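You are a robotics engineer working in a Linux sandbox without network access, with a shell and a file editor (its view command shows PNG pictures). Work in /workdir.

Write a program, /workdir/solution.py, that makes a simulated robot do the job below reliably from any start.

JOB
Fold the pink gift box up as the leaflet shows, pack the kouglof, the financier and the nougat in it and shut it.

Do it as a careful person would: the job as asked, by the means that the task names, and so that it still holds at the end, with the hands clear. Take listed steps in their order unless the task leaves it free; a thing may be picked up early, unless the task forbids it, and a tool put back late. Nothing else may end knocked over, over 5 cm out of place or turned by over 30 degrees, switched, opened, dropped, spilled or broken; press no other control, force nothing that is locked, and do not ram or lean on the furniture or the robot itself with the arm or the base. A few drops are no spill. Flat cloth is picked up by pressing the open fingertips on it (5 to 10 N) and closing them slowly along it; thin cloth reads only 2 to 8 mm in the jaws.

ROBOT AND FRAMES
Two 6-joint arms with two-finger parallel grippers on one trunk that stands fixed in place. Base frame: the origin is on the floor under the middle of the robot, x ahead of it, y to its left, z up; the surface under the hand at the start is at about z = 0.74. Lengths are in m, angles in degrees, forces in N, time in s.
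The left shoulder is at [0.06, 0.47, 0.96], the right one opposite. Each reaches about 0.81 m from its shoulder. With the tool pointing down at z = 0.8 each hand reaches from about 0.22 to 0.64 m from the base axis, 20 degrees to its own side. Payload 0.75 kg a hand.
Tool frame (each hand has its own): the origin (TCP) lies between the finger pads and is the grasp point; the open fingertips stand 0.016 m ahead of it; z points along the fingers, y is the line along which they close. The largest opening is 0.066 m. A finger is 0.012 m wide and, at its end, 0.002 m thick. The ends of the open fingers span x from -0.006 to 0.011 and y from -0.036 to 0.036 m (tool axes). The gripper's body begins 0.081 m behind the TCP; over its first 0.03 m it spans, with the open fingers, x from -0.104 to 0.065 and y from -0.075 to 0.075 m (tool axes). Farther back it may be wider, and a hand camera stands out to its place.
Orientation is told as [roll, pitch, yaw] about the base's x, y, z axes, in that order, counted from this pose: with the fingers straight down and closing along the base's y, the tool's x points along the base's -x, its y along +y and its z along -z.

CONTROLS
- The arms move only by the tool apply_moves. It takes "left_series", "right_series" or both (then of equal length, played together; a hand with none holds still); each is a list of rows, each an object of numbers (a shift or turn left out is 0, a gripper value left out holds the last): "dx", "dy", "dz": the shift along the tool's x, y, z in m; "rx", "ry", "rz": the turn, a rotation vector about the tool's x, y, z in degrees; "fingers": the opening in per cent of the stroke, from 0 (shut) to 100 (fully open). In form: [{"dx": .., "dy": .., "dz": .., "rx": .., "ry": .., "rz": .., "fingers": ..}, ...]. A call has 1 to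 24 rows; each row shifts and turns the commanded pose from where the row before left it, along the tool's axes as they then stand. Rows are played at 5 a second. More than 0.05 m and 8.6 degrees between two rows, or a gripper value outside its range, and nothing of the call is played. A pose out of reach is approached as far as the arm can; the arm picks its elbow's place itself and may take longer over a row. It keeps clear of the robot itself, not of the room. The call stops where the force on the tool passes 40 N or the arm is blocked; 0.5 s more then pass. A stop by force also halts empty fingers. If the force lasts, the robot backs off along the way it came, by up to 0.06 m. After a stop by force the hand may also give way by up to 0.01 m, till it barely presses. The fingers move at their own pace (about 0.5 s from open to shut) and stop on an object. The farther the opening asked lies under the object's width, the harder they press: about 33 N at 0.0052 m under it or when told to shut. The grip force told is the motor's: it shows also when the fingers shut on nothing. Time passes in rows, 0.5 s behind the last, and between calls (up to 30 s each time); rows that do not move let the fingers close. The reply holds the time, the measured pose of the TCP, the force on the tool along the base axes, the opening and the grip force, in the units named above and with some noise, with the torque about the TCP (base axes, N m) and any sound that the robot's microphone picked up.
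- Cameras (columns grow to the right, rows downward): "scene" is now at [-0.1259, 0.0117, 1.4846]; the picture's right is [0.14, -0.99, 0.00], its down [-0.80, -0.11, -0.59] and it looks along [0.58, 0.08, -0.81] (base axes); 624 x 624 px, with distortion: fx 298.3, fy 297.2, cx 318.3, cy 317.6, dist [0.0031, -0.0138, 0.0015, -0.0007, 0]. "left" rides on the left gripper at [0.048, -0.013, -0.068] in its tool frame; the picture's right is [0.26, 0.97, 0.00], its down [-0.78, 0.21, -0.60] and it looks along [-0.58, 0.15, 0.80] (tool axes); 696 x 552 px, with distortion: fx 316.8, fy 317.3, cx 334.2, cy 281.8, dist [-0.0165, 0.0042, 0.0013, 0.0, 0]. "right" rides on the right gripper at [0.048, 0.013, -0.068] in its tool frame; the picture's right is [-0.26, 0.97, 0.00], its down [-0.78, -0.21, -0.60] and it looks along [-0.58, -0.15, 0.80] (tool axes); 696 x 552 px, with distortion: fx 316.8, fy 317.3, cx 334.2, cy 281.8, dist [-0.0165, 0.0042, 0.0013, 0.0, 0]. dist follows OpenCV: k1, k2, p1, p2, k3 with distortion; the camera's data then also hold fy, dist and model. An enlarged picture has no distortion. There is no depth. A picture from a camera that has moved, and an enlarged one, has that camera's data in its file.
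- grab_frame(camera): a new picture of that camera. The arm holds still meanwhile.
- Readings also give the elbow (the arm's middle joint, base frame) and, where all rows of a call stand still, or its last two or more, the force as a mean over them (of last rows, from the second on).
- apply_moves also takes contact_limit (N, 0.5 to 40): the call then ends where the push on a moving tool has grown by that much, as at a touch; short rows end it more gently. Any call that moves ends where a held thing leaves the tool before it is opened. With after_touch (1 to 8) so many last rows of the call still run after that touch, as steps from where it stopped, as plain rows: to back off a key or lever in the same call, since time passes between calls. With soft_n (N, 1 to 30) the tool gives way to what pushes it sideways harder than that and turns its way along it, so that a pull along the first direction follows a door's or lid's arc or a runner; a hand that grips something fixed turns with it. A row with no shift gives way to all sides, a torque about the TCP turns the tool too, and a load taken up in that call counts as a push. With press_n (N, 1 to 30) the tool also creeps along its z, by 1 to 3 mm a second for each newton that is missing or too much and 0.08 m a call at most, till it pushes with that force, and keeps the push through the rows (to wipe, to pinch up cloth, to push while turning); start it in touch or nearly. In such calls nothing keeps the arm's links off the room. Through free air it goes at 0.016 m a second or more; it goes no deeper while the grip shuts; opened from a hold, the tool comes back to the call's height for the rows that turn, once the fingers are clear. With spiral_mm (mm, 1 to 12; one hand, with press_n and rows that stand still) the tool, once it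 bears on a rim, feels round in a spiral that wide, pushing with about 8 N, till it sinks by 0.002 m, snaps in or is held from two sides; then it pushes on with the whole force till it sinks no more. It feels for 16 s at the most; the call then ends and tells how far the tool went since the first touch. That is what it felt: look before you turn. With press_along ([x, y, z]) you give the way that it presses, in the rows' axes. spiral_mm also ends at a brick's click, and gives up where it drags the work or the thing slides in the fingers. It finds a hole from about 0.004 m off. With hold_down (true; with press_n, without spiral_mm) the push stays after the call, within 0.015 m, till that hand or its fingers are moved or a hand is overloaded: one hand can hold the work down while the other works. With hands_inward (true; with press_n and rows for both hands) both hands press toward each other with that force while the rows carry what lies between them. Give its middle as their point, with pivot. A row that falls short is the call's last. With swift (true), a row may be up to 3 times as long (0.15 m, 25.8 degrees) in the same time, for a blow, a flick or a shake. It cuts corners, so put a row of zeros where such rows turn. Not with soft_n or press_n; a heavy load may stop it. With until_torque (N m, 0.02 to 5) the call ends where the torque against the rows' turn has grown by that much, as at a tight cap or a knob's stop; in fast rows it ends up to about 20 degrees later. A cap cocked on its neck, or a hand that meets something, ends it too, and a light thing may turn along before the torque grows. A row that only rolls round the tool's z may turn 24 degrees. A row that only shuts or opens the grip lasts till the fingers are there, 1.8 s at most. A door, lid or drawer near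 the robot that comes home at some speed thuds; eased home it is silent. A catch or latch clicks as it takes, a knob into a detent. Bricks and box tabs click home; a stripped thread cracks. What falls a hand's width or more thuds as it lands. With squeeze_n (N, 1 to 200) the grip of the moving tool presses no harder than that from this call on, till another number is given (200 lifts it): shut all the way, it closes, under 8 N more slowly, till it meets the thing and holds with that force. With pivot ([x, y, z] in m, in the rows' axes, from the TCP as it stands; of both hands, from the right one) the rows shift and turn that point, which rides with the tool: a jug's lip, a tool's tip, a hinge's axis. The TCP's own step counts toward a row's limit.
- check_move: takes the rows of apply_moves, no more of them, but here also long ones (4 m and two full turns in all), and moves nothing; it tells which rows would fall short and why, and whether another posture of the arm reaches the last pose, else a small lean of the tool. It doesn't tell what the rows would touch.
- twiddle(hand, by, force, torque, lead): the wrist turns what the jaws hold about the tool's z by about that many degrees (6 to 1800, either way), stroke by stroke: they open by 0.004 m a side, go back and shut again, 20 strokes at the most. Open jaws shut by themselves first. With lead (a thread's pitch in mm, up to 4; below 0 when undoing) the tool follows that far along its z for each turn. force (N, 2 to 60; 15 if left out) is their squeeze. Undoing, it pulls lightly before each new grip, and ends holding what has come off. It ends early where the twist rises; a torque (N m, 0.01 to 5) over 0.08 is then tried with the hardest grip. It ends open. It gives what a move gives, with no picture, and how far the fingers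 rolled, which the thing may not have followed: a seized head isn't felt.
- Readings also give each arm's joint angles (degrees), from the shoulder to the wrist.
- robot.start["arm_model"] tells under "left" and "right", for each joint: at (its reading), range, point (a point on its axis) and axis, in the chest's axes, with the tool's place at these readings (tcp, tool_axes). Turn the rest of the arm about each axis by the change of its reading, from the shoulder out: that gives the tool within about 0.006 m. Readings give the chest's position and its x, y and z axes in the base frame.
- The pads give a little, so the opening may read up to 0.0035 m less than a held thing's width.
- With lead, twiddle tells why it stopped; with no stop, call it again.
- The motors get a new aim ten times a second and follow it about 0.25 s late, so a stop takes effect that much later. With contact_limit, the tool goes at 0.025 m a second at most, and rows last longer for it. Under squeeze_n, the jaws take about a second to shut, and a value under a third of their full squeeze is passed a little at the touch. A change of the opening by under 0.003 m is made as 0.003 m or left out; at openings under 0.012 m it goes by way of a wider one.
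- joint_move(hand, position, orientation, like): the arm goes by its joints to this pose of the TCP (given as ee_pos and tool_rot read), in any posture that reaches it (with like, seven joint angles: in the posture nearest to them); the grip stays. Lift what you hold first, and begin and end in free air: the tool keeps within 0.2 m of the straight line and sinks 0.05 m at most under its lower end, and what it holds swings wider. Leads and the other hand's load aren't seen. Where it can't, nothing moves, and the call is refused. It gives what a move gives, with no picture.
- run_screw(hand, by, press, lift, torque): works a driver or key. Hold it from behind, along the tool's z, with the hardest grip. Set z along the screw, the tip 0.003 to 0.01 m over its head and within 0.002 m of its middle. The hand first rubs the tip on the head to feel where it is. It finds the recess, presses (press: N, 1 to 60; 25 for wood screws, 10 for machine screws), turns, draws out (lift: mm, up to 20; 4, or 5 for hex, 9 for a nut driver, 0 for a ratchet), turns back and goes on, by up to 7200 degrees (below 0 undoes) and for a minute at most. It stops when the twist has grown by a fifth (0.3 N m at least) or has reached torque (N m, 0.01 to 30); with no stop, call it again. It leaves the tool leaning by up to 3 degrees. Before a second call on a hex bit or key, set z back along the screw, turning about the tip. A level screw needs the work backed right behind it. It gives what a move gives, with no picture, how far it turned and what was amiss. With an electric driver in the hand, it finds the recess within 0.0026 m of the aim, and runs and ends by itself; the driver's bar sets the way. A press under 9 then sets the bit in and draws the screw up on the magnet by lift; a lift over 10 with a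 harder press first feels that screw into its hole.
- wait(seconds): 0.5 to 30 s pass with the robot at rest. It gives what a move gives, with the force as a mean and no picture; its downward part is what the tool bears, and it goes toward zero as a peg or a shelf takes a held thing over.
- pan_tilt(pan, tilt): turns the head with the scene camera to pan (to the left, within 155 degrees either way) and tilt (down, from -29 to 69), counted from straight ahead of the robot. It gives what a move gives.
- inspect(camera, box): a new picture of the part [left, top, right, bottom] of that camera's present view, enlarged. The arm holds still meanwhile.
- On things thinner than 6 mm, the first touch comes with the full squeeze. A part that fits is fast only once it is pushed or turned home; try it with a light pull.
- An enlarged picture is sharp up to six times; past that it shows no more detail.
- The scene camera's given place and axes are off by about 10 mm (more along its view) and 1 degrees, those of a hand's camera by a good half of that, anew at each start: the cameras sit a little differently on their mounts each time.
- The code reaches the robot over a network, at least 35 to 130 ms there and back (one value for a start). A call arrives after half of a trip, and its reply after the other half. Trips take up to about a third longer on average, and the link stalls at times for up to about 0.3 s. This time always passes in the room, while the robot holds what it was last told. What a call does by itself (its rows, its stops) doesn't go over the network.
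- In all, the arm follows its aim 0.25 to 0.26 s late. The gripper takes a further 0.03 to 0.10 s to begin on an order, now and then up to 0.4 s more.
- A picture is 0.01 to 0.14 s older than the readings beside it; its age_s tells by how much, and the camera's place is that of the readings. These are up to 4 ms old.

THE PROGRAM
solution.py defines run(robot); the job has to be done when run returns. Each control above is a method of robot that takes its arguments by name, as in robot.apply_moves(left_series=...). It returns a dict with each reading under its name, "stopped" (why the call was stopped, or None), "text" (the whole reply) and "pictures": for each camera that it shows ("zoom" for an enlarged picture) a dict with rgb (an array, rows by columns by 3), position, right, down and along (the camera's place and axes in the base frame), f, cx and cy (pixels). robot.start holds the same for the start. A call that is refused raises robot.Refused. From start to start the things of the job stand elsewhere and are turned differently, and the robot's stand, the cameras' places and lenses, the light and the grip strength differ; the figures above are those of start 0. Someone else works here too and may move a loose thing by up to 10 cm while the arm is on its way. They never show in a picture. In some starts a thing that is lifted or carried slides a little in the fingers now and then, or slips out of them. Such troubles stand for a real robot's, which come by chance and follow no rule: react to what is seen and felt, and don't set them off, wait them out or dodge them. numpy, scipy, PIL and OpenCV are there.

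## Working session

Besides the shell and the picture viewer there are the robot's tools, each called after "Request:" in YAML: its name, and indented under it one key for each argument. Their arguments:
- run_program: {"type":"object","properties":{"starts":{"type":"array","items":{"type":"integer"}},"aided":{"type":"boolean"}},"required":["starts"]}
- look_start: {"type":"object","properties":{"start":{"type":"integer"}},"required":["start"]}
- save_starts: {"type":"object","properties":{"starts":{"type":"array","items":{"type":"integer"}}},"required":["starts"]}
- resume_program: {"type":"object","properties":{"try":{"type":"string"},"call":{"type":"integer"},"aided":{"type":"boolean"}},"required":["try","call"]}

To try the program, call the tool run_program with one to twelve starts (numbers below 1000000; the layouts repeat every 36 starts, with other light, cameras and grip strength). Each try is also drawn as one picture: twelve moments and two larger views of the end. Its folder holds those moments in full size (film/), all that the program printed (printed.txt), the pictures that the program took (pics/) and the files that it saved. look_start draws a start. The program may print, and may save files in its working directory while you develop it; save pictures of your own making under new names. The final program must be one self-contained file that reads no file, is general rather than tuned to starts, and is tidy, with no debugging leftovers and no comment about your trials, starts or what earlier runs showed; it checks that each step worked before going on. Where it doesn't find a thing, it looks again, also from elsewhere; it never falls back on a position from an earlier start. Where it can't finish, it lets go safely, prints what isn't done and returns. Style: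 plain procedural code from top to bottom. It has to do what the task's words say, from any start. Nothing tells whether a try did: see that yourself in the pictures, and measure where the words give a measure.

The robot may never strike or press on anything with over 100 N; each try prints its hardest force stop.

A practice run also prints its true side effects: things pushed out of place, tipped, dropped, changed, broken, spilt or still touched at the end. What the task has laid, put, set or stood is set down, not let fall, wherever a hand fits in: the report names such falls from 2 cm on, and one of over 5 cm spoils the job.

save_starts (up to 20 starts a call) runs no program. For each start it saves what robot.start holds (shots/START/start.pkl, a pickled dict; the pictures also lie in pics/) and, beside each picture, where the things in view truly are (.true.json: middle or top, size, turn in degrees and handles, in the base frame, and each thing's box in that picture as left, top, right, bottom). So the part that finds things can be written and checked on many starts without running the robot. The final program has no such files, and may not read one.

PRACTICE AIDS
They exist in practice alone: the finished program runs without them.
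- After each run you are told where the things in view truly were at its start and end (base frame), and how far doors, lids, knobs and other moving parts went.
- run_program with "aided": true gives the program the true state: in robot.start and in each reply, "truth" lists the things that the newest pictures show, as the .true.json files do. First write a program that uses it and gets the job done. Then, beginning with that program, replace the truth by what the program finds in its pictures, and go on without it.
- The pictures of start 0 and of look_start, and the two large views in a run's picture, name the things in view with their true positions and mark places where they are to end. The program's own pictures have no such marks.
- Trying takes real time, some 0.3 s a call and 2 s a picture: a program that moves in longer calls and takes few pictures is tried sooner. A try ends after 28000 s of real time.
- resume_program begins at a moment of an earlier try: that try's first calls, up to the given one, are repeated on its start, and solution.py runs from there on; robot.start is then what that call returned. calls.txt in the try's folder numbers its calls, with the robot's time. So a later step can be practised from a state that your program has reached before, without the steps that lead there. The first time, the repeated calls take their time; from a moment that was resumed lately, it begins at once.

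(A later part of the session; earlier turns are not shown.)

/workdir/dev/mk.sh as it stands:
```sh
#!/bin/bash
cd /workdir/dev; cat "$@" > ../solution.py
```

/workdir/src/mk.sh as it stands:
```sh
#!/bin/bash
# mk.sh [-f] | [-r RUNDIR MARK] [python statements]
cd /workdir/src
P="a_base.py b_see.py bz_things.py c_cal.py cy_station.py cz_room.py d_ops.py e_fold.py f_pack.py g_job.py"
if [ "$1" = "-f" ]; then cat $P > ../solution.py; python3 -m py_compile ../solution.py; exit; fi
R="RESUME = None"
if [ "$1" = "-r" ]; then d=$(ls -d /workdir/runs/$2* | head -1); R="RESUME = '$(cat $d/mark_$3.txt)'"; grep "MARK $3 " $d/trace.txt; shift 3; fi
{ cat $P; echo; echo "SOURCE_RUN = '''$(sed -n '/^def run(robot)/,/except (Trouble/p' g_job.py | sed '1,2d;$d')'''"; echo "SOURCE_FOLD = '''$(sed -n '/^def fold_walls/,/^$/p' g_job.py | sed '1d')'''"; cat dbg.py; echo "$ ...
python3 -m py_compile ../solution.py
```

Request:
resume_program:
  try: "105_start55"
  call: 753
  aided: true

```text
start 55: the program ran to its end; ended at 1768 s after 225 calls; force stops 2, the hardest at 52 N; side effects: none; picture: runs/110_start55/film.png
truly, at the start (base frame, m): pink gift box middle [0.295, 0.251, 0.741], turned -100.0 degrees; kouglof middle [0.461, -0.163, 0.755], turned 53.0 degrees; pink gift box inside top [0.299, 0.25, 0.743], turned -100.0 degrees; financier middle [0.398, -0.114, 0.753], turned 53.0 degrees; nougat middle [0.334, -0.066, 0.754], turned 53.0 degrees; pink gift box back wall middle [0.374, 0.236, 0.741], turned to -0.0 degrees (shut 90.0, open 0.0); pink gift box lid middle [0.452, 0.222, 0.741], turned to -0.0 degrees (shut 90.0, open 0.0); pink gift box right back ear middle [0.35, 0.111, 0.741], turned to 0.0 degrees (shut 90.0, open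 0.0); pink gift box right lid wing middle [0.431, 0.106, 0.741], turned to 0.0 degrees (shut 90.0, open 0.0); pink gift box tuck flap middle [0.526, 0.208, 0.741], turned to -0.0 degrees (shut 90.0, open 0.0); pink gift box left back ear middle [0.396, 0.362, 0.741], turned to 0.0 degrees (shut 90.0, open 0.0); pink gift box left lid wing middle [0.473, 0.338, 0.741], turned to 0.0 degrees (shut 90.0, open 0.0); pink gift box right outer wall middle [0.27, 0.115, 0.741], turned to -0.0 degrees (shut 90.0, open 0.0); pink gift box front wall middle [0.216, 0.265, 0.741], turned to 0.0 degrees (shut 90.0, open 0.0); pink gift box right wall top middle [0.264, 0.084, 0.741], turned to -0.0 degrees (shut 90.0, open 0.0); pink gift box left outer wall middle [0.32, 0.386, 0.741], turned to -0.0 degrees (shut 90.0, open 0.0)
truly, at the end (base frame, m): pink gift box middle [0.318, 0.143, 0.741], turned -83.0 degrees; pink gift box left wall top middle [0.306, 0.248, 0.8], turned to 89.3 degrees (shut 90.0, open 0.0); pink gift box left outer wall middle [0.306, 0.251, 0.771], turned to 89.5 degrees (shut 90.0, open 0.0); pink gift box left front ear middle [0.277, 0.244, 0.769], turned to 89.4 degrees (shut 90.0, open 0.0); pink gift box left inner wall middle [0.306, 0.244, 0.771], turned to 90.0 degrees (shut 90.0, open 0.0); pink gift box left lid wing middle [0.308, 0.235, 0.777], turned to 102.4 degrees (shut 90.0, open 0.0); pink gift box lid middle [0.319, 0.144, 0.797], turned to 91.4 degrees (shut 90.0, open 0.0); pink gift box front wall middle [0.267, 0.137, 0.77], turned to 89.2 degrees (shut 90.0, open 0.0); pink gift box tuck flap middle [0.27, 0.138, 0.769], turned to 88.1 degrees (shut 90.0, open 0.0); pink gift box back wall middle [0.369, 0.149, 0.771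], turned to 91.2 degrees (shut 90.0, open 0.0); twine spool middle [0.315, -0.29, 0.757], turned 180.0 degrees; pink gift box right lid wing middle [0.33, 0.052, 0.777], turned to 102.5 degrees (shut 90.0, open 0.0); twine spool middle [0.435, -0.29, 0.757], turned 180.0 degrees; pink gift box right wall top middle [0.331, 0.039, 0.799], turned to 94.7 degrees (shut 90.0, open 0.0); pink gift box right inner wall middle [0.33, 0.043, 0.771], turned to 84.6 degrees (shut 90.0, open 0.0); pink gift box right front ear middle [0.301, 0.036, 0.769], turned to 89.4 degrees (shut 90.0, open 0.0)
truly, parts that move: pink gift box back wall turns from 90 (shut) to 0 (open) degrees: -0 at the start, -0 to 153.9 on the way, 91.2 at the end; pink gift box lid turns from 90 (shut) to 0 (open) degrees: -0 at the start, -48.7 to 91.4 on the way, 91.4 at the end; pink gift box right back ear turns from 90 (shut) to 0 (open) degrees: 0 at the start, -55.2 to 141 on the way, 89.5 at the end; pink gift box right lid wing turns from 90 (shut) to 0 (open) degrees: 0 at the start, -6 to 172 on the way, 102.5 at the end; pink gift box tuck flap turns from 90 (shut) to 0 (open) degrees: -0 at the start, -4.3 to 115.8 on the way, 88.1 at the end; pink gift box left back ear turns from 90 (shut) to 0 (open) degrees: 0 at the start, -55.2 to 148.3 on the way, 89.5 at the end; pink gift box left lid wing turns from 90 (shut) to 0 (open) degrees: 0 at the start, -0.3 to 172 on the way, 102.4 at the end; pink gift box right outer wall turns from 90 (shut) to 0 (open) degrees: -0 at the start, -0.1 to 90.5 on the way, 89.6 at the end
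#978 END 1767.5 real 2236
```

```bash
cd /workdir/src; ./mk.sh "D.trace=set(); LAST=99"; ls ../runs | tail -3; cat sum.py; df -h /workdir | tail -1
```

```text
108_start46
109_start49
110_start55
"""sum.py RUN...: repeats, troubles and misreadings of runs"""
import sys,glob,re,collections
for pat in sys.argv[1:]:
  for d in sorted(glob.glob('/workdir/runs/%s*'%pat)):
    try: L=[re.sub(' +',' ',l.strip()) for l in open(d+'/trace.txt') if 'MARK' not in l]
    except FileNotFoundError: continue
    ops=collections.Counter(); out=[]
    for l in L:
        n,w=l.split()[:2]; r=l[len(n)+1:]
        if w in('slide','carry','withdraw'): ops[w]+=1
        elif w in 'calibrate tip_up lift_lid overfold_back fold_front fold_ear raise_side square_back crease_top roll_over click_home bend_wing pinch_wing bend_flap pack shut_lid press_lid'.split(): ops[r.replace('tip_up left','tip').replace('left','l').replace('right','r').replace(' ','.')]+=1
        elif w=='STOP': out.append(n+':STOP'+('(left)' if 'held' in l else ''))
        elif w=='PRINT' and 'END' not in l: out.append(n+':'+r[6:90])
        elif w=='look' and '|' in l:
            t=l.split('|')[1].split(None,2)
            bad=[m for m in re.findall(r'(\w+) (-?\d+)!(-?\d+)',l) if abs(int(m[1])-int(m[2]))>14]
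            if bad or float(t[1])<0.7: out.append(n+':'+(t[1] if float(t[1])<.7 else '')+','.join('%s %s!%s'%m for m in bad))
        elif 'heard' in l and 'click' not in l: out.append(n+':'+r[:50])
    print(d.split('_')[-1],' '.join('%s*%d'%x for x in ops.items() if x[1]>1 or 'square' in x[0]),'|','; '.join(out)[:520])
/dev/vda        252G  8.3G   73G  11% /
```

Request:
run_program:
  starts: [36,53,37,38,39,40,41,42,44,45]
  aided: true

```text
start 36: the program ran to its end; ended at 1464 s after 851 calls; force stops 1, the hardest at 44 N; side effects: none; picture: runs/111_start36/film.png
truly, at the start (base frame, m): pink gift box middle [0.347, 0.216, 0.741], turned -121.0 degrees; kouglof middle [0.437, -0.078, 0.755], turned 116.0 degrees; pink gift box inside top [0.35, 0.214, 0.743], turned -121.0 degrees; financier middle [0.365, -0.113, 0.753], turned 116.0 degrees; nougat middle [0.293, -0.147, 0.754], turned 116.0 degrees; gold cake dish middle [0.365, -0.113, 0.744], turned 116.0 degrees; pink gift box right lid wing middle [0.422, 0.032, 0.741], turned to 0.0 degrees (shut 90.0, open 0.0); pink gift box right back ear middle [0.349, 0.066, 0.741], turned to 0.0 degrees (shut 90.0, open 0.0); pink gift box left outer wall middle [0.418, 0.333, 0.741], turned to -0.0 degrees (shut 90.0, open 0.0); pink gift box left back ear middle [0.48, 0.284, 0.741], turned to 0.0 degrees (shut 90.0, open 0.0); pink gift box left wall top middle [0.435, 0.361, 0.741], turned to -0.0 degrees (shut 90.0, open 0.0); pink gift box right inner wall middle [0.243, 0.043, 0.741], turned to 0.0 degrees (shut 90.0, open 0.0); pink gift box right wall top middle [0.259, 0.07, 0.741], turned to -0.0 degrees (shut 90.0, open 0.0); pink gift box left inner wall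 middle [0.451, 0.388, 0.741], turned to -0.0 degrees (shut 90.0, open 0.0); pink gift box back wall middle [0.416, 0.174, 0.741], turned to -0.0 degrees (shut 90.0, open 0.0); pink gift box left front ear middle [0.345, 0.366, 0.741], turned to -0.0 degrees (shut 90.0, open 0.0)
truly, at the end (base frame, m): pink gift box middle [0.323, 0.119, 0.741], turned -87.0 degrees; pink gift box left wall top middle [0.318, 0.224, 0.8], turned to 88.6 degrees (shut 90.0, open 0.0); pink gift box left outer wall middle [0.318, 0.228, 0.771], turned to 89.5 degrees (shut 90.0, open 0.0); pink gift box left front ear middle [0.289, 0.223, 0.769], turned to 89.4 degrees (shut 90.0, open 0.0); pink gift box left inner wall middle [0.319, 0.22, 0.771], turned to 90.7 degrees (shut 90.0, open 0.0); pink gift box left lid wing middle [0.32, 0.212, 0.777], turned to 102.3 degrees (shut 90.0, open 0.0); pink gift box lid middle [0.324, 0.119, 0.797], turned to 91.3 degrees (shut 90.0, open 0.0); pink gift box front wall middle [0.271, 0.117, 0.77], turned to 89.1 degrees (shut 90.0, open 0.0); pink gift box tuck flap middle [0.274, 0.117, 0.769], turned to 88.2 degrees (shut 90.0, open 0.0); pink gift box back wall middle [0.374, 0.122, 0.771], turned to 91.3 degrees (shut 90.0, open 0.0); twine spool middle [0.365, -0.29, 0.757], turned 180.0 degrees; pink gift box right lid wing middle [0.329, 0.027, 0.777], turned to 102.2 degrees (shut 90.0, open 0.0); pink gift box right wall top middle [0.328, 0.014, 0.8], turned to 86.3 degrees (shut 90.0, open 0.0); pink gift box right inner wall middle [0.328, 0.018, 0.772], turned to 93.0 degrees (shut 90.0, open 0.0); pink gift box right front ear middle [0.299, 0.013, 0.769], turned to 89.4 degrees (shut 90.0, open 0.0); pink gift box right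 outer wall middle [0.328, 0.011, 0.771], turned to 89.5 degrees (shut 90.0, open 0.0)
truly, parts that move: pink gift box right lid wing turns from 90 (shut) to 0 (open) degrees: 0 at the start, -4 to 172 on the way, 102.2 at the end; pink gift box right back ear turns from 90 (shut) to 0 (open) degrees: 0 at the start, -56.7 to 138.9 on the way, 89.5 at the end; pink gift box left outer wall turns from 90 (shut) to 0 (open) degrees: -0 at the start, -0.1 to 90.6 on the way, 89.5 at the end; pink gift box left back ear turns from 90 (shut) to 0 (open) degrees: 0 at the start, -56.7 to 150.7 on the way, 89.5 at the end; pink gift box left wall top turns from 90 (shut) to 0 (open) degrees: -0 at the start, -0.4 to 97.8 on the way, 88.6 at the end; pink gift box right inner wall turns from 90 (shut) to 0 (open) degrees: 0 at the start, -0.1 to 109 on the way, 93 at the end; pink gift box right wall top turns from 90 (shut) to 0 (open) degrees: -0 at the start, -0.5 to 93.8 on the way, 86.3 at the end; pink gift box left inner wall turns from 90 (shut) to 0 (open) degrees: -0 at the start, -0 to 101 on the way, 90.7 at the end
#536 While raising the left side: a move was stopped: stopped in row 5 (left hand): the force on the tool passed its limit at 44 N (the readings are from after the stop); the commanded pose is now the measured one.
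#851 END 1462.1 real 1785

start 53: the program ran to its end; ended at 1589 s after 965 calls; force stops 0; side effects: none; picture: runs/111_start53/film.png
truly, at the start (base frame, m): pink gift box middle [0.264, 0.135, 0.741], turned -117.0 degrees; kouglof middle [0.421, -0.178, 0.755], turned 116.0 degrees; pink gift box inside top [0.267, 0.134, 0.743], turned -117.0 degrees; financier middle [0.349, -0.213, 0.753], turned 116.0 degrees; nougat middle [0.277, -0.248, 0.754], turned 116.0 degrees; gold cake dish middle [0.349, -0.213, 0.744], turned 116.0 degrees; pink gift box back wall middle [0.336, 0.098, 0.741], turned to -0.0 degrees (shut 90.0, open 0.0); pink gift box right lid wing middle [0.352, -0.043, 0.741], turned to 0.0 degrees (shut 90.0, open 0.0); pink gift box lid middle [0.406, 0.062, 0.741], turned to -0.0 degrees (shut 90.0, open 0.0); pink gift box left back ear middle [0.393, 0.212, 0.741], turned to 0.0 degrees (shut 90.0, open 0.0); pink gift box right back ear middle [0.276, -0.014, 0.741], turned to 0.0 degrees (shut 90.0, open 0.0); pink gift box left lid wing middle [0.46, 0.167, 0.741], turned to 0.0 degrees (shut 90.0, open 0.0); pink gift box left outer wall middle [0.327, 0.258, 0.741], turned to -0.0 degrees (shut 90.0, open 0.0); pink gift box front wall middle [0.192, 0.172, 0.741], turned to 0.0 degrees (shut 90.0, open 0.0); pink gift box left wall top middle [0.342, 0.286, 0.741], turned to -0.0 degrees (shut 90.0, open 0.0); pink gift box tuck flap middle [0.472, 0.028, 0.741], turned to -0.0 degrees (shut 90.0, open 0.0)
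truly, at the end (base frame, m): pink gift box middle [0.327, 0.108, 0.741], turned -87.0 degrees; pink gift box left wall top middle [0.321, 0.213, 0.8], turned to 88.6 degrees (shut 90.0, open 0.0); pink gift box left outer wall middle [0.321, 0.216, 0.771], turned to 89.5 degrees (shut 90.0, open 0.0); pink gift box left front ear middle [0.292, 0.211, 0.769], turned to 89.4 degrees (shut 90.0, open 0.0); pink gift box left inner wall middle [0.322, 0.209, 0.771], turned to 90.6 degrees (shut 90.0, open 0.0); pink gift box left lid wing middle [0.323, 0.2, 0.777], turned to 102.3 degrees (shut 90.0, open 0.0); pink gift box lid middle [0.328, 0.108, 0.797], turned to 91.4 degrees (shut 90.0, open 0.0); pink gift box front wall middle [0.275, 0.105, 0.77], turned to 89.1 degrees (shut 90.0, open 0.0); pink gift box tuck flap middle [0.278, 0.105, 0.769], turned to 88.2 degrees (shut 90.0, open 0.0); twine spool middle [0.315, -0.44, 0.757], turned 180.0 degrees; pink gift box back wall middle [0.378, 0.111, 0.771], turned to 91.3 degrees (shut 90.0, open 0.0); slate platter middle [0.385, 0.52, 0.743], turned -90.0 degrees; twine spool middle [0.435, -0.44, 0.757], turned 180.0 degrees; pink gift box right lid wing middle [0.333, 0.016, 0.777], turned to 102.4 degrees (shut 90.0, open 0.0); pink gift box right wall top middle [0.333, 0.003, 0.799], turned to 94.8 degrees (shut 90.0, open 0.0); pink gift box right inner wall middle [0.333, 0.007, 0.771], turned to 84.5 degrees (shut 90.0, open 0.0)
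truly, parts that move: pink gift box back wall turns from 90 (shut) to 0 (open) degrees: -0 at the start, -0 to 152 on the way, 91.3 at the end; pink gift box right lid wing turns from 90 (shut) to 0 (open) degrees: 0 at the start, -1.4 to 172 on the way, 102.4 at the end; pink gift box lid turns from 90 (shut) to 0 (open) degrees: -0 at the start, -44.4 to 91.4 on the way, 91.4 at the end; pink gift box left back ear turns from 90 (shut) to 0 (open) degrees: 0 at the start, -48.4 to 143.2 on the way, 89.5 at the end; pink gift box right back ear turns from 90 (shut) to 0 (open) degrees: 0 at the start, -48.4 to 146 on the way, 89.5 at the end; pink gift box left lid wing turns from 90 (shut) to 0 (open) degrees: 0 at the start, -1.3 to 172 on the way, 102.3 at the end; pink gift box left outer wall turns from 90 (shut) to 0 (open) degrees: -0 at the start, -0.1 to 90.5 on the way, 89.5 at the end; pink gift box front wall turns from 90 (shut) to 0 (open) degrees: 0 at the start, 0 to 150 on the way, 89.1 at the end
#965 END 1586.9 real 1917

start 37: the program ran to its end; ended at 1396 s after 806 calls; force stops 0; side effects: none; picture: runs/111_start37/film.png
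truly, at the start (base frame, m): pink gift box middle [0.319, 0.148, 0.741], turned -77.0 degrees; kouglof middle [0.486, -0.208, 0.755], turned 110.0 degrees; pink gift box inside top [0.323, 0.148, 0.743], turned -77.0 degrees; financier middle [0.41, -0.235, 0.753], turned 110.0 degrees; nougat middle [0.335, -0.262, 0.754], turned 110.0 degrees; gold cake dish middle [0.41, -0.235, 0.744], turned 110.0 degrees; pink gift box right outer wall middle [0.35, 0.014, 0.741], turned to -0.0 degrees (shut 90.0, open 0.0); pink gift box right inner wall middle [0.364, -0.049, 0.741], turned to -0.0 degrees (shut 90.0, open 0.0); pink gift box back wall middle [0.397, 0.166, 0.741], turned to -0.0 degrees (shut 90.0, open 0.0); pink gift box right back ear middle [0.425, 0.041, 0.741], turned to 0.0 degrees (shut 90.0, open 0.0); pink gift box front wall middle [0.241, 0.129, 0.741], turned to 0.0 degrees (shut 90.0, open 0.0); pink gift box right front ear middle [0.271, 0.006, 0.741], turned to -0.0 degrees (shut 90.0, open 0.0); pink gift box right wall top middle [0.357, -0.018, 0.741], turned to -0.0 degrees (shut 90.0, open 0.0); pink gift box right lid wing middle [0.501, 0.069, 0.741], turned to 0.0 degrees (shut 90.0, open 0.0); pink gift box lid middle [0.474, 0.184, 0.741], turned to -0.0 degrees (shut 90.0, open 0.0); pink gift box left outer wall middle [0.288, 0.281, 0.741], turned to -0.0 degrees (shut 90.0, open 0.0)
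truly, at the end (base frame, m): pink gift box middle [0.314, 0.102, 0.741], turned -80.0 degrees; pink gift box left wall top middle [0.295, 0.205, 0.8], turned to 89.6 degrees (shut 90.0, open 0.0); pink gift box left outer wall middle [0.295, 0.209, 0.771], turned to 89.5 degrees (shut 90.0, open 0.0); pink gift box left front ear middle [0.267, 0.2, 0.769], turned to 89.4 degrees (shut 90.0, open 0.0); pink gift box left inner wall middle [0.296, 0.202, 0.771], turned to 89.7 degrees (shut 90.0, open 0.0); pink gift box left lid wing middle [0.299, 0.193, 0.777], turned to 102.3 degrees (shut 90.0, open 0.0); pink gift box lid middle [0.314, 0.102, 0.797], turned to 91.4 degrees (shut 90.0, open 0.0); pink gift box front wall middle [0.263, 0.093, 0.77], turned to 89.2 degrees (shut 90.0, open 0.0); pink gift box tuck flap middle [0.266, 0.093, 0.769], turned to 88.1 degrees (shut 90.0, open 0.0); pink gift box back wall middle [0.364, 0.111, 0.771], turned to 91.3 degrees (shut 90.0, open 0.0); twine spool middle [0.415, -0.44, 0.757], turned 180.0 degrees; pink gift box right lid wing middle [0.331, 0.011, 0.777], turned to 102.1 degrees (shut 90.0, open 0.0); pink gift box right wall top middle [0.332, -0.002, 0.799], turned to 94.7 degrees (shut 90.0, open 0.0); pink gift box right inner wall middle [0.332, 0.002, 0.771], turned to 84.5 degrees (shut 90.0, open 0.0); pink gift box right front ear middle [0.304, -0.007, 0.769], turned to 89.4 degrees (shut 90.0, open 0.0); slate platter middle [0.485, 0.52, 0.743], turned -90.0 degrees
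truly, parts that move: pink gift box right outer wall turns from 90 (shut) to 0 (open) degrees: -0 at the start, -0.1 to 90.5 on the way, 89.6 at the end; pink gift box right inner wall turns from 90 (shut) to 0 (open) degrees: -0 at the start, -0 to 108.8 on the way, 84.5 at the end; pink gift box back wall turns from 90 (shut) to 0 (open) degrees: -0 at the start, -0 to 155.5 on the way, 91.3 at the end; pink gift box right back ear turns from 90 (shut) to 0 (open) degrees: 0 at the start, -60.5 to 142.6 on the way, 89.5 at the end; pink gift box front wall turns from 90 (shut) to 0 (open) degrees: 0 at the start, 0 to 151.8 on the way, 89.2 at the end; pink gift box right front ear turns from 90 (shut) to 0 (open) degrees: -0 at the start, -41.9 to 139.2 on the way, 89.4 at the end; pink gift box right wall top turns from 90 (shut) to 0 (open) degrees: -0 at the start, -0.5 to 95.1 on the way, 94.7 at the end; pink gift box right lid wing turns from 90 (shut) to 0 (open) degrees: 0 at the start, -11.7 to 172 on the way, 102.1 at the end
#806 END 1395.6 real 1740

start 38: the program ran to its end; ended at 1715 s after 1002 calls; force stops 0; side effects: none; picture: runs/111_start38/film.png
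truly, at the start (base frame, m): pink gift box middle [0.326, 0.11, 0.741], turned -89.0 degrees; kouglof middle [0.592, -0.219, 0.755], turned 97.0 degrees; pink gift box inside top [0.33, 0.11, 0.743], turned -89.0 degrees; financier middle [0.513, -0.229, 0.753], turned 97.0 degrees; nougat middle [0.433, -0.24, 0.754], turned 97.0 degrees; pink gift box right inner wall middle [0.328, -0.091, 0.741], turned to 0.0 degrees (shut 90.0, open 0.0); pink gift box front wall middle [0.246, 0.109, 0.741], turned to 0.0 degrees (shut 90.0, open 0.0); pink gift box right wall top middle [0.328, -0.06, 0.741], turned to -0.0 degrees (shut 90.0, open 0.0); gold cake dish middle [0.513, -0.229, 0.744], turned 97.0 degrees; pink gift box right outer wall middle [0.328, -0.027, 0.741], turned to -0.0 degrees (shut 90.0, open 0.0); pink gift box right front ear middle [0.248, -0.018, 0.741], turned to -0.0 degrees (shut 90.0, open 0.0); pink gift box back wall middle [0.407, 0.111, 0.741], turned to -0.0 degrees (shut 90.0, open 0.0); pink gift box right back ear middle [0.406, -0.016, 0.741], turned to 0.0 degrees (shut 90.0, open 0.0); pink gift box left front ear middle [0.245, 0.237, 0.741], turned to -0.0 degrees (shut 90.0, open 0.0); pink gift box left outer wall middle [0.324, 0.248, 0.741], turned to -0.0 degrees (shut 90.0, open 0.0); pink gift box left wall top middle [0.324, 0.28, 0.741], turned to -0.0 degrees (shut 90.0, open 0.0)
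truly, at the end (base frame, m): pink gift box middle [0.322, 0.118, 0.741], turned -83.0 degrees; pink gift box left wall top middle [0.309, 0.222, 0.8], turned to 88.9 degrees (shut 90.0, open 0.0); pink gift box left outer wall middle [0.308, 0.225, 0.771], turned to 89.5 degrees (shut 90.0, open 0.0); pink gift box left front ear middle [0.28, 0.218, 0.769], turned to 89.4 degrees (shut 90.0, open 0.0); pink gift box left inner wall middle [0.309, 0.218, 0.771], turned to 90.3 degrees (shut 90.0, open 0.0); pink gift box left lid wing middle [0.311, 0.21, 0.777], turned to 102.3 degrees (shut 90.0, open 0.0); pink gift box lid middle [0.323, 0.118, 0.797], turned to 91.4 degrees (shut 90.0, open 0.0); pink gift box front wall middle [0.271, 0.111, 0.77], turned to 89.2 degrees (shut 90.0, open 0.0); pink gift box tuck flap middle [0.274, 0.111, 0.769], turned to 88.2 degrees (shut 90.0, open 0.0); pink gift box back wall middle [0.373, 0.124, 0.771], turned to 91.3 degrees (shut 90.0, open 0.0); twine spool middle [0.415, -0.44, 0.757], turned -180.0 degrees; pink gift box right lid wing middle [0.335, 0.026, 0.776], turned to 101.0 degrees (shut 90.0, open 0.0); slate platter middle [0.485, 0.52, 0.743], turned -90.0 degrees; pink gift box right wall top middle [0.336, 0.013, 0.8], turned to 89.9 degrees (shut 90.0, open 0.0); pink gift box right inner wall middle [0.335, 0.017, 0.771], turned to 89.3 degrees (shut 90.0, open 0.0); pink gift box right front ear middle [0.307, 0.01, 0.769], turned to 89.4 degrees (shut 90.0, open 0.0)
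truly, parts that move: pink gift box right inner wall turns from 90 (shut) to 0 (open) degrees: 0 at the start, 0 to 108.7 on the way, 89.3 at the end; pink gift box front wall turns from 90 (shut) to 0 (open) degrees: 0 at the start, 0 to 147 on the way, 89.2 at the end; pink gift box right wall top turns from 90 (shut) to 0 (open) degrees: -0 at the start, -0.7 to 93.6 on the way, 89.9 at the end; pink gift box right outer wall turns from 90 (shut) to 0 (open) degrees: -0 at the start, -0.1 to 90.8 on the way, 89.5 at the end; pink gift box right front ear turns from 90 (shut) to 0 (open) degrees: -0 at the start, -25.1 to 148.2 on the way, 89.4 at the end; pink gift box back wall turns from 90 (shut) to 0 (open) degrees: -0 at the start, -0 to 145.7 on the way, 91.3 at the end; pink gift box right back ear turns from 90 (shut) to 0 (open) degrees: 0 at the start, -26.1 to 142.5 on the way, 89.4 at the end; pink gift box left front ear turns from 90 (shut) to 0 (open) degrees: -0 at the start, -25.1 to 147.5 on the way, 89.4 at the end
#1002 END 1712.5 real 2134

start 39: the program ran to its end; ended at 1391 s after 825 calls; force stops 1, the hardest at 48 N; side effects: none; picture: runs/111_start39/film.png
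truly, at the start (base frame, m): pink gift box middle [0.304, 0.18, 0.741], turned -99.0 degrees; kouglof middle [0.383, -0.097, 0.755], turned -81.0 degrees; pink gift box inside top [0.308, 0.18, 0.743], turned -99.0 degrees; financier middle [0.462, -0.085, 0.753], turned -81.0 degrees; nougat middle [0.541, -0.072, 0.754], turned -81.0 degrees; pink gift box back wall middle [0.384, 0.168, 0.741], turned to -0.0 degrees (shut 90.0, open 0.0); pink gift box left back ear middle [0.402, 0.295, 0.741], turned to 0.0 degrees (shut 90.0, open 0.0); pink gift box lid middle [0.462, 0.157, 0.741], turned to -0.0 degrees (shut 90.0, open 0.0); pink gift box left outer wall middle [0.325, 0.316, 0.741], turned to -0.0 degrees (shut 90.0, open 0.0); pink gift box left lid wing middle [0.48, 0.273, 0.741], turned to 0.0 degrees (shut 90.0, open 0.0); pink gift box right inner wall middle [0.274, -0.019, 0.741], turned to 0.0 degrees (shut 90.0, open 0.0); pink gift box front wall middle [0.225, 0.192, 0.741], turned to 0.0 degrees (shut 90.0, open 0.0); pink gift box left wall top middle [0.33, 0.348, 0.741], turned to -0.0 degrees (shut 90.0, open 0.0); gold cake dish middle [0.462, -0.085, 0.744], turned -81.0 degrees; pink gift box right wall top middle [0.279, 0.012, 0.741], turned to -0.0 degrees (shut 90.0, open 0.0); pink gift box right back ear middle [0.364, 0.043, 0.741], turned to 0.0 degrees (shut 90.0, open 0.0)
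truly, at the end (base frame, m): pink gift box middle [0.318, 0.106, 0.741], turned -80.0 degrees; pink gift box left wall top middle [0.299, 0.209, 0.8], turned to 88.0 degrees (shut 90.0, open 0.0); pink gift box left outer wall middle [0.298, 0.212, 0.771], turned to 89.5 degrees (shut 90.0, open 0.0); pink gift box left front ear middle [0.27, 0.204, 0.769], turned to 89.4 degrees (shut 90.0, open 0.0); pink gift box left inner wall middle [0.299, 0.205, 0.772], turned to 91.3 degrees (shut 90.0, open 0.0); pink gift box left lid wing middle [0.302, 0.197, 0.777], turned to 102.2 degrees (shut 90.0, open 0.0); pink gift box lid middle [0.318, 0.106, 0.797], turned to 91.4 degrees (shut 90.0, open 0.0); pink gift box front wall middle [0.267, 0.096, 0.77], turned to 89.1 degrees (shut 90.0, open 0.0); pink gift box tuck flap middle [0.27, 0.097, 0.769], turned to 88.2 degrees (shut 90.0, open 0.0); pink gift box back wall middle [0.368, 0.115, 0.771], turned to 91.3 degrees (shut 90.0, open 0.0); twine spool middle [0.415, -0.34, 0.757], turned -180.0 degrees; pink gift box right lid wing middle [0.335, 0.015, 0.777], turned to 102.4 degrees (shut 90.0, open 0.0); pink gift box right wall top middle [0.337, 0.002, 0.799], turned to 94.8 degrees (shut 90.0, open 0.0); pink gift box right inner wall middle [0.336, 0.006, 0.771], turned to 84.5 degrees (shut 90.0, open 0.0); pink gift box right front ear middle [0.308, -0.003, 0.769], turned to 89.4 degrees (shut 90.0, open 0.0); pink gift box right outer wall middle [0.337, -0.001, 0.771], turned to 89.5 degrees (shut 90.0, open 0.0)
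truly, parts that move: pink gift box back wall turns from 90 (shut) to 0 (open) degrees: -0 at the start, -0 to 153.9 on the way, 91.3 at the end; pink gift box left back ear turns from 90 (shut) to 0 (open) degrees: 0 at the start, -55.1 to 149.8 on the way, 89.5 at the end; pink gift box lid turns from 90 (shut) to 0 (open) degrees: -0 at the start, -47.9 to 91.4 on the way, 91.4 at the end; pink gift box left outer wall turns from 90 (shut) to 0 (open) degrees: -0 at the start, -0.1 to 90.5 on the way, 89.5 at the end; pink gift box left lid wing turns from 90 (shut) to 0 (open) degrees: 0 at the start, 0 to 172 on the way, 102.2 at the end; pink gift box right inner wall turns from 90 (shut) to 0 (open) degrees: 0 at the start, -22.9 to 107.4 on the way, 84.5 at the end; pink gift box front wall turns from 90 (shut) to 0 (open) degrees: 0 at the start, 0 to 148.4 on the way, 89.1 at the end; pink gift box left wall top turns from 90 (shut) to 0 (open) degrees: -0 at the start, -0.4 to 97.4 on the way, 88 at the end
#506 While raising the left side: a move was stopped: stopped in row 5 (left hand): the force on the tool passed its limit at 48 N (the readings are from after the stop); the commanded pose is now the measured one.
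#825 END 1389.2 real 1705

start 40: the program ran to its end; ended at 1363 s after 804 calls; force stops 0; side effects: none; picture: runs/111_start40/film.png
truly, at the start (base frame, m): pink gift box middle [0.347, 0.188, 0.741], turned -55.0 degrees; kouglof middle [0.324, -0.228, 0.755], turned -92.0 degrees; pink gift box inside top [0.35, 0.19, 0.743], turned -55.0 degrees; financier middle [0.404, -0.231, 0.753], turned -92.0 degrees; nougat middle [0.484, -0.234, 0.754], turned -92.0 degrees; gold cake dish middle [0.404, -0.231, 0.744], turned -92.0 degrees; pink gift box front wall middle [0.281, 0.142, 0.741], turned to 0.0 degrees (shut 90.0, open 0.0); pink gift box right front ear middle [0.355, 0.038, 0.741], turned to -0.0 degrees (shut 90.0, open 0.0); pink gift box right outer wall middle [0.426, 0.075, 0.741], turned to -0.0 degrees (shut 90.0, open 0.0); twine spool middle [0.415, -0.39, 0.757], turned 180.0 degrees; pink gift box back wall middle [0.413, 0.234, 0.741], turned to -0.0 degrees (shut 90.0, open 0.0); pink gift box right wall top middle [0.444, 0.049, 0.741], turned to -0.0 degrees (shut 90.0, open 0.0); pink gift box right back ear middle [0.485, 0.129, 0.741], turned to 0.0 degrees (shut 90.0, open 0.0); pink gift box left front ear middle [0.21, 0.248, 0.741], turned to -0.0 degrees (shut 90.0, open 0.0); pink gift box left outer wall middle [0.269, 0.301, 0.741], turned to -0.0 degrees (shut 90.0, open 0.0); pink gift box right inner wall middle [0.462, 0.023, 0.741], turned to 0.0 degrees (shut 90.0, open 0.0)
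truly, at the end (base frame, m): pink gift box middle [0.321, 0.099, 0.741], turned -88.0 degrees; pink gift box left wall top middle [0.317, 0.204, 0.8], turned to 88.4 degrees (shut 90.0, open 0.0); pink gift box left outer wall middle [0.317, 0.207, 0.771], turned to 89.5 degrees (shut 90.0, open 0.0); pink gift box left front ear middle [0.288, 0.202, 0.769], turned to 89.4 degrees (shut 90.0, open 0.0); pink gift box left inner wall middle [0.317, 0.2, 0.772], turned to 90.9 degrees (shut 90.0, open 0.0); pink gift box left lid wing middle [0.319, 0.191, 0.777], turned to 102.3 degrees (shut 90.0, open 0.0); pink gift box lid middle [0.322, 0.099, 0.797], turned to 91.4 degrees (shut 90.0, open 0.0); pink gift box front wall middle [0.269, 0.096, 0.77], turned to 89.1 degrees (shut 90.0, open 0.0); pink gift box tuck flap middle [0.272, 0.097, 0.769], turned to 88.2 degrees (shut 90.0, open 0.0); pink gift box back wall middle [0.372, 0.101, 0.771], turned to 91.3 degrees (shut 90.0, open 0.0); twine spool middle [0.415, -0.39, 0.757], turned 180.0 degrees; pink gift box right lid wing middle [0.326, 0.006, 0.777], turned to 102.2 degrees (shut 90.0, open 0.0); pink gift box right wall top middle [0.325, -0.007, 0.799], turned to 94.7 degrees (shut 90.0, open 0.0); pink gift box right inner wall middle [0.325, -0.003, 0.771], turned to 84.5 degrees (shut 90.0, open 0.0); pink gift box right front ear middle [0.296, -0.008, 0.769], turned to 89.4 degrees (shut 90.0, open 0.0); pink gift box right outer wall middle [0.326, -0.01, 0.771], turned to 89.6 degrees (shut 90.0, open 0.0)
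truly, parts that move: pink gift box front wall turns from 90 (shut) to 0 (open) degrees: 0 at the start, 0 to 145.1 on the way, 89.1 at the end; pink gift box right front ear turns from 90 (shut) to 0 (open) degrees: -0 at the start, -19.8 to 148.3 on the way, 89.4 at the end; pink gift box right outer wall turns from 90 (shut) to 0 (open) degrees: -0 at the start, -0.1 to 90.6 on the way, 89.6 at the end; pink gift box back wall turns from 90 (shut) to 0 (open) degrees: -0 at the start, -0 to 151.9 on the way, 91.3 at the end; pink gift box right wall top turns from 90 (shut) to 0 (open) degrees: -0 at the start, -0.1 to 95.6 on the way, 94.7 at the end; pink gift box right back ear turns from 90 (shut) to 0 (open) degrees: 0 at the start, -47.9 to 147.8 on the way, 89.5 at the end; pink gift box left front ear turns from 90 (shut) to 0 (open) degrees: -0 at the start, -19.8 to 147.5 on the way, 89.4 at the end; pink gift box left outer wall turns from 90 (shut) to 0 (open) degrees: -0 at the start, -0.1 to 90.4 on the way, 89.5 at the end
#804 END 1361.0 real 1677

start 41: the program ran to its end; ended at 1494 s after 871 calls; force stops 0; side effects: none; picture: runs/111_start41/film.png
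truly, at the start (base frame, m): pink gift box middle [0.388, 0.157, 0.741], turned -80.0 degrees; kouglof middle [0.633, -0.145, 0.755], turned 98.0 degrees; pink gift box inside top [0.392, 0.157, 0.743], turned -80.0 degrees; financier middle [0.554, -0.155, 0.753], turned 98.0 degrees; nougat middle [0.475, -0.166, 0.754], turned 98.0 degrees; pink gift box right inner wall middle [0.422, -0.042, 0.741], turned to 0.0 degrees (shut 90.0, open 0.0); twine spool middle [0.465, -0.34, 0.757], turned 180.0 degrees; pink gift box front wall middle [0.309, 0.143, 0.741], turned to 0.0 degrees (shut 90.0, open 0.0); gold cake dish middle [0.554, -0.155, 0.744], turned 98.0 degrees; pink gift box right wall top middle [0.417, -0.011, 0.741], turned to -0.0 degrees (shut 90.0, open 0.0); pink gift box right front ear middle [0.332, 0.018, 0.741], turned to -0.0 degrees (shut 90.0, open 0.0); pink gift box right outer wall middle [0.412, 0.021, 0.741], turned to -0.0 degrees (shut 90.0, open 0.0); pink gift box back wall middle [0.468, 0.17, 0.741], turned to -0.0 degrees (shut 90.0, open 0.0); pink gift box left front ear middle [0.289, 0.269, 0.741], turned to -0.0 degrees (shut 90.0, open 0.0); pink gift box right back ear middle [0.488, 0.044, 0.741], turned to 0.0 degrees (shut 90.0, open 0.0); pink gift box left outer wall middle [0.365, 0.292, 0.741], turned to -0.0 degrees (shut 90.0, open 0.0)
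truly, at the end (base frame, m): pink gift box middle [0.331, 0.114, 0.741], turned -88.0 degrees; pink gift box left wall top middle [0.328, 0.219, 0.8], turned to 88.7 degrees (shut 90.0, open 0.0); pink gift box left outer wall middle [0.328, 0.222, 0.771], turned to 89.5 degrees (shut 90.0, open 0.0); pink gift box left front ear middle [0.298, 0.218, 0.769], turned to 89.4 degrees (shut 90.0, open 0.0); pink gift box left inner wall middle [0.328, 0.215, 0.771], turned to 90.6 degrees (shut 90.0, open 0.0); pink gift box left lid wing middle [0.329, 0.206, 0.777], turned to 102.4 degrees (shut 90.0, open 0.0); pink gift box lid middle [0.331, 0.114, 0.797], turned to 91.4 degrees (shut 90.0, open 0.0); pink gift box front wall middle [0.279, 0.112, 0.77], turned to 89.2 degrees (shut 90.0, open 0.0); pink gift box tuck flap middle [0.282, 0.112, 0.769], turned to 88.2 degrees (shut 90.0, open 0.0); pink gift box back wall middle [0.382, 0.115, 0.771], turned to 91.3 degrees (shut 90.0, open 0.0); twine spool middle [0.465, -0.34, 0.757], turned 180.0 degrees; pink gift box right lid wing middle [0.334, 0.021, 0.777], turned to 102.4 degrees (shut 90.0, open 0.0); pink gift box right wall top middle [0.334, 0.009, 0.799], turned to 94.4 degrees (shut 90.0, open 0.0); pink gift box right inner wall middle [0.334, 0.012, 0.771], turned to 84.9 degrees (shut 90.0, open 0.0); pink gift box right front ear middle [0.304, 0.008, 0.769], turned to 89.4 degrees (shut 90.0, open 0.0); pink gift box right outer wall middle [0.334, 0.005, 0.771], turned to 89.5 degrees (shut 90.0, open 0.0)
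truly, parts that move: pink gift box right inner wall turns from 90 (shut) to 0 (open) degrees: 0 at the start, 0 to 110.2 on the way, 84.9 at the end; pink gift box front wall turns from 90 (shut) to 0 (open) degrees: 0 at the start, 0 to 149.4 on the way, 89.2 at the end; pink gift box right wall top turns from 90 (shut) to 0 (open) degrees: -0 at the start, -0.5 to 96.6 on the way, 94.4 at the end; pink gift box right front ear turns from 90 (shut) to 0 (open) degrees: -0 at the start, -32.2 to 148.6 on the way, 89.4 at the end; pink gift box right outer wall turns from 90 (shut) to 0 (open) degrees: -0 at the start, -0.1 to 90.4 on the way, 89.5 at the end; pink gift box back wall turns from 90 (shut) to 0 (open) degrees: -0 at the start, -0 to 155.2 on the way, 91.3 at the end; pink gift box left front ear turns from 90 (shut) to 0 (open) degrees: -0 at the start, -32.2 to 158.1 on the way, 89.4 at the end; pink gift box right back ear turns from 90 (shut) to 0 (open) degrees: 0 at the start, -59.6 to 147 on the way, 89.5 at the end
#871 END 1491.8 real 1812

start 42: the program ran to its end; ended at 1497 s after 917 calls; force stops 0; side effects: none; picture: runs/111_start42/film.png
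truly, at the start (base frame, m): pink gift box middle [0.376, 0.142, 0.741], turned -71.0 degrees; kouglof middle [0.492, -0.235, 0.755], turned 97.0 degrees; pink gift box inside top [0.38, 0.143, 0.743], turned -71.0 degrees; financier middle [0.412, -0.244, 0.753], turned 97.0 degrees; nougat middle [0.333, -0.254, 0.754], turned 97.0 degrees; gold cake dish middle [0.412, -0.244, 0.744], turned 97.0 degrees; pink gift box right inner wall middle [0.442, -0.048, 0.741], turned to 0.0 degrees (shut 90.0, open 0.0); twine spool middle [0.415, -0.44, 0.757], turned 180.0 degrees; pink gift box right wall top middle [0.432, -0.018, 0.741], turned to -0.0 degrees (shut 90.0, open 0.0); pink gift box front wall middle [0.3, 0.116, 0.741], turned to 0.0 degrees (shut 90.0, open 0.0); twine spool middle [0.535, -0.44, 0.757], turned 180.0 degrees; pink gift box right front ear middle [0.343, -0.004, 0.741], turned to -0.0 degrees (shut 90.0, open 0.0); pink gift box right outer wall middle [0.421, 0.012, 0.741], turned to -0.0 degrees (shut 90.0, open 0.0); pink gift box left front ear middle [0.259, 0.236, 0.741], turned to -0.0 degrees (shut 90.0, open 0.0); pink gift box right back ear middle [0.492, 0.048, 0.741], turned to 0.0 degrees (shut 90.0, open 0.0); pink gift box back wall middle [0.452, 0.169, 0.741], turned to -0.0 degrees (shut 90.0, open 0.0)
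truly, at the end (base frame, m): pink gift box middle [0.312, 0.106, 0.741], turned -83.0 degrees; pink gift box left wall top middle [0.299, 0.211, 0.8], turned to 88.4 degrees (shut 90.0, open 0.0); pink gift box left outer wall middle [0.298, 0.214, 0.771], turned to 89.5 degrees (shut 90.0, open 0.0); pink gift box left front ear middle [0.269, 0.207, 0.769], turned to 89.4 degrees (shut 90.0, open 0.0); pink gift box left inner wall middle [0.299, 0.207, 0.772], turned to 90.8 degrees (shut 90.0, open 0.0); pink gift box left lid wing middle [0.301, 0.198, 0.777], turned to 102.3 degrees (shut 90.0, open 0.0); pink gift box lid middle [0.312, 0.106, 0.797], turned to 91.4 degrees (shut 90.0, open 0.0); pink gift box front wall middle [0.26, 0.1, 0.77], turned to 89.1 degrees (shut 90.0, open 0.0); pink gift box tuck flap middle [0.263, 0.1, 0.769], turned to 88.2 degrees (shut 90.0, open 0.0); pink gift box back wall middle [0.362, 0.113, 0.771], turned to 91.3 degrees (shut 90.0, open 0.0); twine spool middle [0.415, -0.44, 0.757], turned 180.0 degrees; pink gift box right lid wing middle [0.324, 0.015, 0.777], turned to 102.4 degrees (shut 90.0, open 0.0); slate platter middle [0.485, 0.52, 0.743], turned -90.0 degrees; pink gift box right wall top middle [0.325, 0.002, 0.799], turned to 94.6 degrees (shut 90.0, open 0.0); pink gift box right inner wall middle [0.324, 0.006, 0.771], turned to 84.6 degrees (shut 90.0, open 0.0); pink gift box right front ear middle [0.296, -0.002, 0.769], turned to 89.4 degrees (shut 90.0, open 0.0)
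truly, parts that move: pink gift box right inner wall turns from 90 (shut) to 0 (open) degrees: 0 at the start, 0 to 109.5 on the way, 84.6 at the end; pink gift box right wall top turns from 90 (shut) to 0 (open) degrees: -0 at the start, -0.2 to 95.3 on the way, 94.6 at the end; pink gift box front wall turns from 90 (shut) to 0 (open) degrees: 0 at the start, 0 to 148.4 on the way, 89.1 at the end; pink gift box right front ear turns from 90 (shut) to 0 (open) degrees: -0 at the start, -27.8 to 149 on the way, 89.4 at the end; pink gift box right outer wall turns from 90 (shut) to 0 (open) degrees: -0 at the start, -0.1 to 91 on the way, 89.6 at the end; pink gift box left front ear turns from 90 (shut) to 0 (open) degrees: -0 at the start, -27.8 to 147 on the way, 89.4 at the end; pink gift box right back ear turns from 90 (shut) to 0 (open) degrees: 0 at the start, -36.6 to 146.1 on the way, 89.5 at the end; pink gift box back wall turns from 90 (shut) to 0 (open) degrees: -0 at the start, -0 to 149 on the way, 91.3 at the end
#674 While packing the cakes: the financier is not under the hand.
#685 While packing the cakes: the financier is not under the hand.
#697 While packing the cakes: the financier is not under the hand.
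#708 While packing the cakes: the financier is not under the hand.
#787 While packing the cakes: the cake has slipped out of the fingers.
#916 END 1494.6 real 1831

start 44: the program ran to its end; ended at 1327 s after 784 calls; force stops 0; side effects: none; picture: runs/111_start44/film.png
truly, at the start (base frame, m): pink gift box middle [0.377, 0.146, 0.741], turned -91.0 degrees; kouglof middle [0.586, -0.151, 0.755], turned 110.0 degrees; pink gift box inside top [0.381, 0.146, 0.743], turned -91.0 degrees; financier middle [0.51, -0.178, 0.753], turned 110.0 degrees; nougat middle [0.435, -0.205, 0.754], turned 110.0 degrees; pink gift box front wall middle [0.297, 0.148, 0.741], turned to 0.0 degrees (shut 90.0, open 0.0); pink gift box right front ear middle [0.295, 0.021, 0.741], turned to -0.0 degrees (shut 90.0, open 0.0); pink gift box right inner wall middle [0.373, -0.055, 0.741], turned to 0.0 degrees (shut 90.0, open 0.0); pink gift box right wall top middle [0.374, -0.023, 0.741], turned to -0.0 degrees (shut 90.0, open 0.0); pink gift box right outer wall middle [0.374, 0.009, 0.741], turned to -0.0 degrees (shut 90.0, open 0.0); gold cake dish middle [0.51, -0.178, 0.744], turned 110.0 degrees; pink gift box left front ear middle [0.3, 0.275, 0.741], turned to -0.0 degrees (shut 90.0, open 0.0); pink gift box back wall middle [0.458, 0.145, 0.741], turned to -0.0 degrees (shut 90.0, open 0.0); pink gift box right back ear middle [0.454, 0.018, 0.741], turned to 0.0 degrees (shut 90.0, open 0.0); pink gift box left outer wall middle [0.38, 0.284, 0.741], turned to -0.0 degrees (shut 90.0, open 0.0); pink gift box left wall top middle [0.38, 0.316, 0.741], turned to -0.0 degrees (shut 90.0, open 0.0)
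truly, at the end (base frame, m): pink gift box middle [0.32, 0.104, 0.741], turned -85.0 degrees; pink gift box left wall top middle [0.311, 0.209, 0.8], turned to 89.3 degrees (shut 90.0, open 0.0); pink gift box left outer wall middle [0.31, 0.212, 0.771], turned to 89.5 degrees (shut 90.0, open 0.0); pink gift box left front ear middle [0.281, 0.206, 0.769], turned to 89.4 degrees (shut 90.0, open 0.0); pink gift box left inner wall middle [0.311, 0.205, 0.771], turned to 90.0 degrees (shut 90.0, open 0.0); pink gift box left lid wing middle [0.313, 0.197, 0.777], turned to 102.1 degrees (shut 90.0, open 0.0); pink gift box lid middle [0.32, 0.104, 0.797], turned to 91.4 degrees (shut 90.0, open 0.0); pink gift box front wall middle [0.268, 0.1, 0.77], turned to 89.1 degrees (shut 90.0, open 0.0); pink gift box tuck flap middle [0.271, 0.1, 0.769], turned to 88.2 degrees (shut 90.0, open 0.0); pink gift box back wall middle [0.371, 0.109, 0.771], turned to 91.3 degrees (shut 90.0, open 0.0); twine spool middle [0.465, -0.39, 0.757], turned 180.0 degrees; pink gift box right lid wing middle [0.329, 0.012, 0.777], turned to 102.2 degrees (shut 90.0, open 0.0); pink gift box right wall top middle [0.33, -0.001, 0.799], turned to 94.8 degrees (shut 90.0, open 0.0); pink gift box right inner wall middle [0.329, 0.003, 0.771], turned to 84.5 degrees (shut 90.0, open 0.0); pink gift box right front ear middle [0.3, -0.003, 0.769], turned to 89.4 degrees (shut 90.0, open 0.0); pink gift box right outer wall middle [0.33, -0.004, 0.771], turned to 89.5 degrees (shut 90.0, open 0.0)
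truly, parts that move: pink gift box front wall turns from 90 (shut) to 0 (open) degrees: 0 at the start, 0 to 151.3 on the way, 89.1 at the end; pink gift box right front ear turns from 90 (shut) to 0 (open) degrees: -0 at the start, -40.1 to 151.6 on the way, 89.4 at the end; pink gift box right inner wall turns from 90 (shut) to 0 (open) degrees: 0 at the start, 0 to 104.1 on the way, 84.5 at the end; pink gift box right wall top turns from 90 (shut) to 0 (open) degrees: -0 at the start, -0.7 to 98.8 on the way, 94.8 at the end; pink gift box right outer wall turns from 90 (shut) to 0 (open) degrees: -0 at the start, -0.1 to 90.5 on the way, 89.5 at the end; pink gift box left front ear turns from 90 (shut) to 0 (open) degrees: -0 at the start, -40.1 to 144.2 on the way, 89.4 at the end; pink gift box back wall turns from 90 (shut) to 0 (open) degrees: -0 at the start, -0 to 154.2 on the way, 91.3 at the end; pink gift box right back ear turns from 90 (shut) to 0 (open) degrees: 0 at the start, -56.3 to 147.3 on the way, 89.5 at the end
#784 END 1324.3 real 1641

start 45: the program ran to its end; ended at 1536 s after 850 calls; force stops 0; side effects: none; picture: runs/111_start45/film.png
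truly, at the start (base frame, m): pink gift box middle [0.247, 0.174, 0.741], turned -94.0 degrees; kouglof middle [0.383, -0.118, 0.755], turned -92.0 degrees; pink gift box inside top [0.251, 0.174, 0.743], turned -94.0 degrees; financier middle [0.463, -0.121, 0.753], turned -92.0 degrees; nougat middle [0.543, -0.124, 0.754], turned -92.0 degrees; pink gift box back wall middle [0.328, 0.168, 0.741], turned to -0.0 degrees (shut 90.0, open 0.0); pink gift box lid middle [0.406, 0.163, 0.741], turned to -0.0 degrees (shut 90.0, open 0.0); pink gift box right back ear middle [0.317, 0.041, 0.741], turned to 0.0 degrees (shut 90.0, open 0.0); gold cake dish middle [0.463, -0.121, 0.744], turned -92.0 degrees; pink gift box right lid wing middle [0.398, 0.045, 0.741], turned to 0.0 degrees (shut 90.0, open 0.0); pink gift box right outer wall middle [0.237, 0.037, 0.741], turned to -0.0 degrees (shut 90.0, open 0.0); pink gift box right inner wall middle [0.232, -0.026, 0.741], turned to 0.0 degrees (shut 90.0, open 0.0); pink gift box left back ear middle [0.335, 0.296, 0.741], turned to 0.0 degrees (shut 90.0, open 0.0); pink gift box front wall middle [0.167, 0.18, 0.741], turned to -0.0 degrees (shut 90.0, open 0.0); twine spool middle [0.365, -0.34, 0.757], turned 180.0 degrees; pink gift box left lid wing middle [0.415, 0.28, 0.741], turned to 0.0 degrees (shut 90.0, open 0.0)
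truly, at the end (base frame, m): pink gift box middle [0.322, 0.112, 0.741], turned -85.0 degrees; pink gift box left wall top middle [0.313, 0.217, 0.8], turned to 88.7 degrees (shut 90.0, open 0.0); pink gift box left outer wall middle [0.313, 0.22, 0.771], turned to 89.5 degrees (shut 90.0, open 0.0); pink gift box left front ear middle [0.284, 0.214, 0.769], turned to 89.4 degrees (shut 90.0, open 0.0); pink gift box left inner wall middle [0.313, 0.213, 0.771], turned to 90.6 degrees (shut 90.0, open 0.0); pink gift box left lid wing middle [0.315, 0.204, 0.777], turned to 102.2 degrees (shut 90.0, open 0.0); pink gift box lid middle [0.323, 0.112, 0.797], turned to 91.4 degrees (shut 90.0, open 0.0); pink gift box front wall middle [0.271, 0.107, 0.77], turned to 89.2 degrees (shut 90.0, open 0.0); pink gift box tuck flap middle [0.274, 0.108, 0.769], turned to 88.2 degrees (shut 90.0, open 0.0); pink gift box back wall middle [0.373, 0.117, 0.771], turned to 91.3 degrees (shut 90.0, open 0.0); twine spool middle [0.365, -0.34, 0.757], turned 180.0 degrees; pink gift box right lid wing middle [0.332, 0.02, 0.777], turned to 102.3 degrees (shut 90.0, open 0.0); pink gift box right wall top middle [0.332, 0.007, 0.8], turned to 88.6 degrees (shut 90.0, open 0.0); twine spool middle [0.485, -0.34, 0.757], turned 180.0 degrees; pink gift box right inner wall middle [0.332, 0.011, 0.771], turned to 90.6 degrees (shut 90.0, open 0.0); pink gift box right front ear middle [0.303, 0.005, 0.769], turned to 89.4 degrees (shut 90.0, open 0.0)
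truly, parts that move: pink gift box back wall turns from 90 (shut) to 0 (open) degrees: -0 at the start, -0 to 155 on the way, 91.3 at the end; pink gift box lid turns from 90 (shut) to 0 (open) degrees: -0 at the start, -49.4 to 91.4 on the way, 91.4 at the end; pink gift box right back ear turns from 90 (shut) to 0 (open) degrees: 0 at the start, -59.1 to 146.4 on the way, 89.4 at the end; pink gift box right lid wing turns from 90 (shut) to 0 (open) degrees: 0 at the start, -8.3 to 172 on the way, 102.3 at the end; pink gift box right outer wall turns from 90 (shut) to 0 (open) degrees: -0 at the start, -0.1 to 90.5 on the way, 89.5 at the end; pink gift box right inner wall turns from 90 (shut) to 0 (open) degrees: 0 at the start, 0 to 109.1 on the way, 90.6 at the end; pink gift box left back ear turns from 90 (shut) to 0 (open) degrees: 0 at the start, -59.1 to 152.3 on the way, 89.5 at the end; pink gift box front wall turns from 90 (shut) to 0 (open) degrees: -0 at the start, -0 to 148.9 on the way, 89.2 at the end
#850 END 1532.8 real 1923
```

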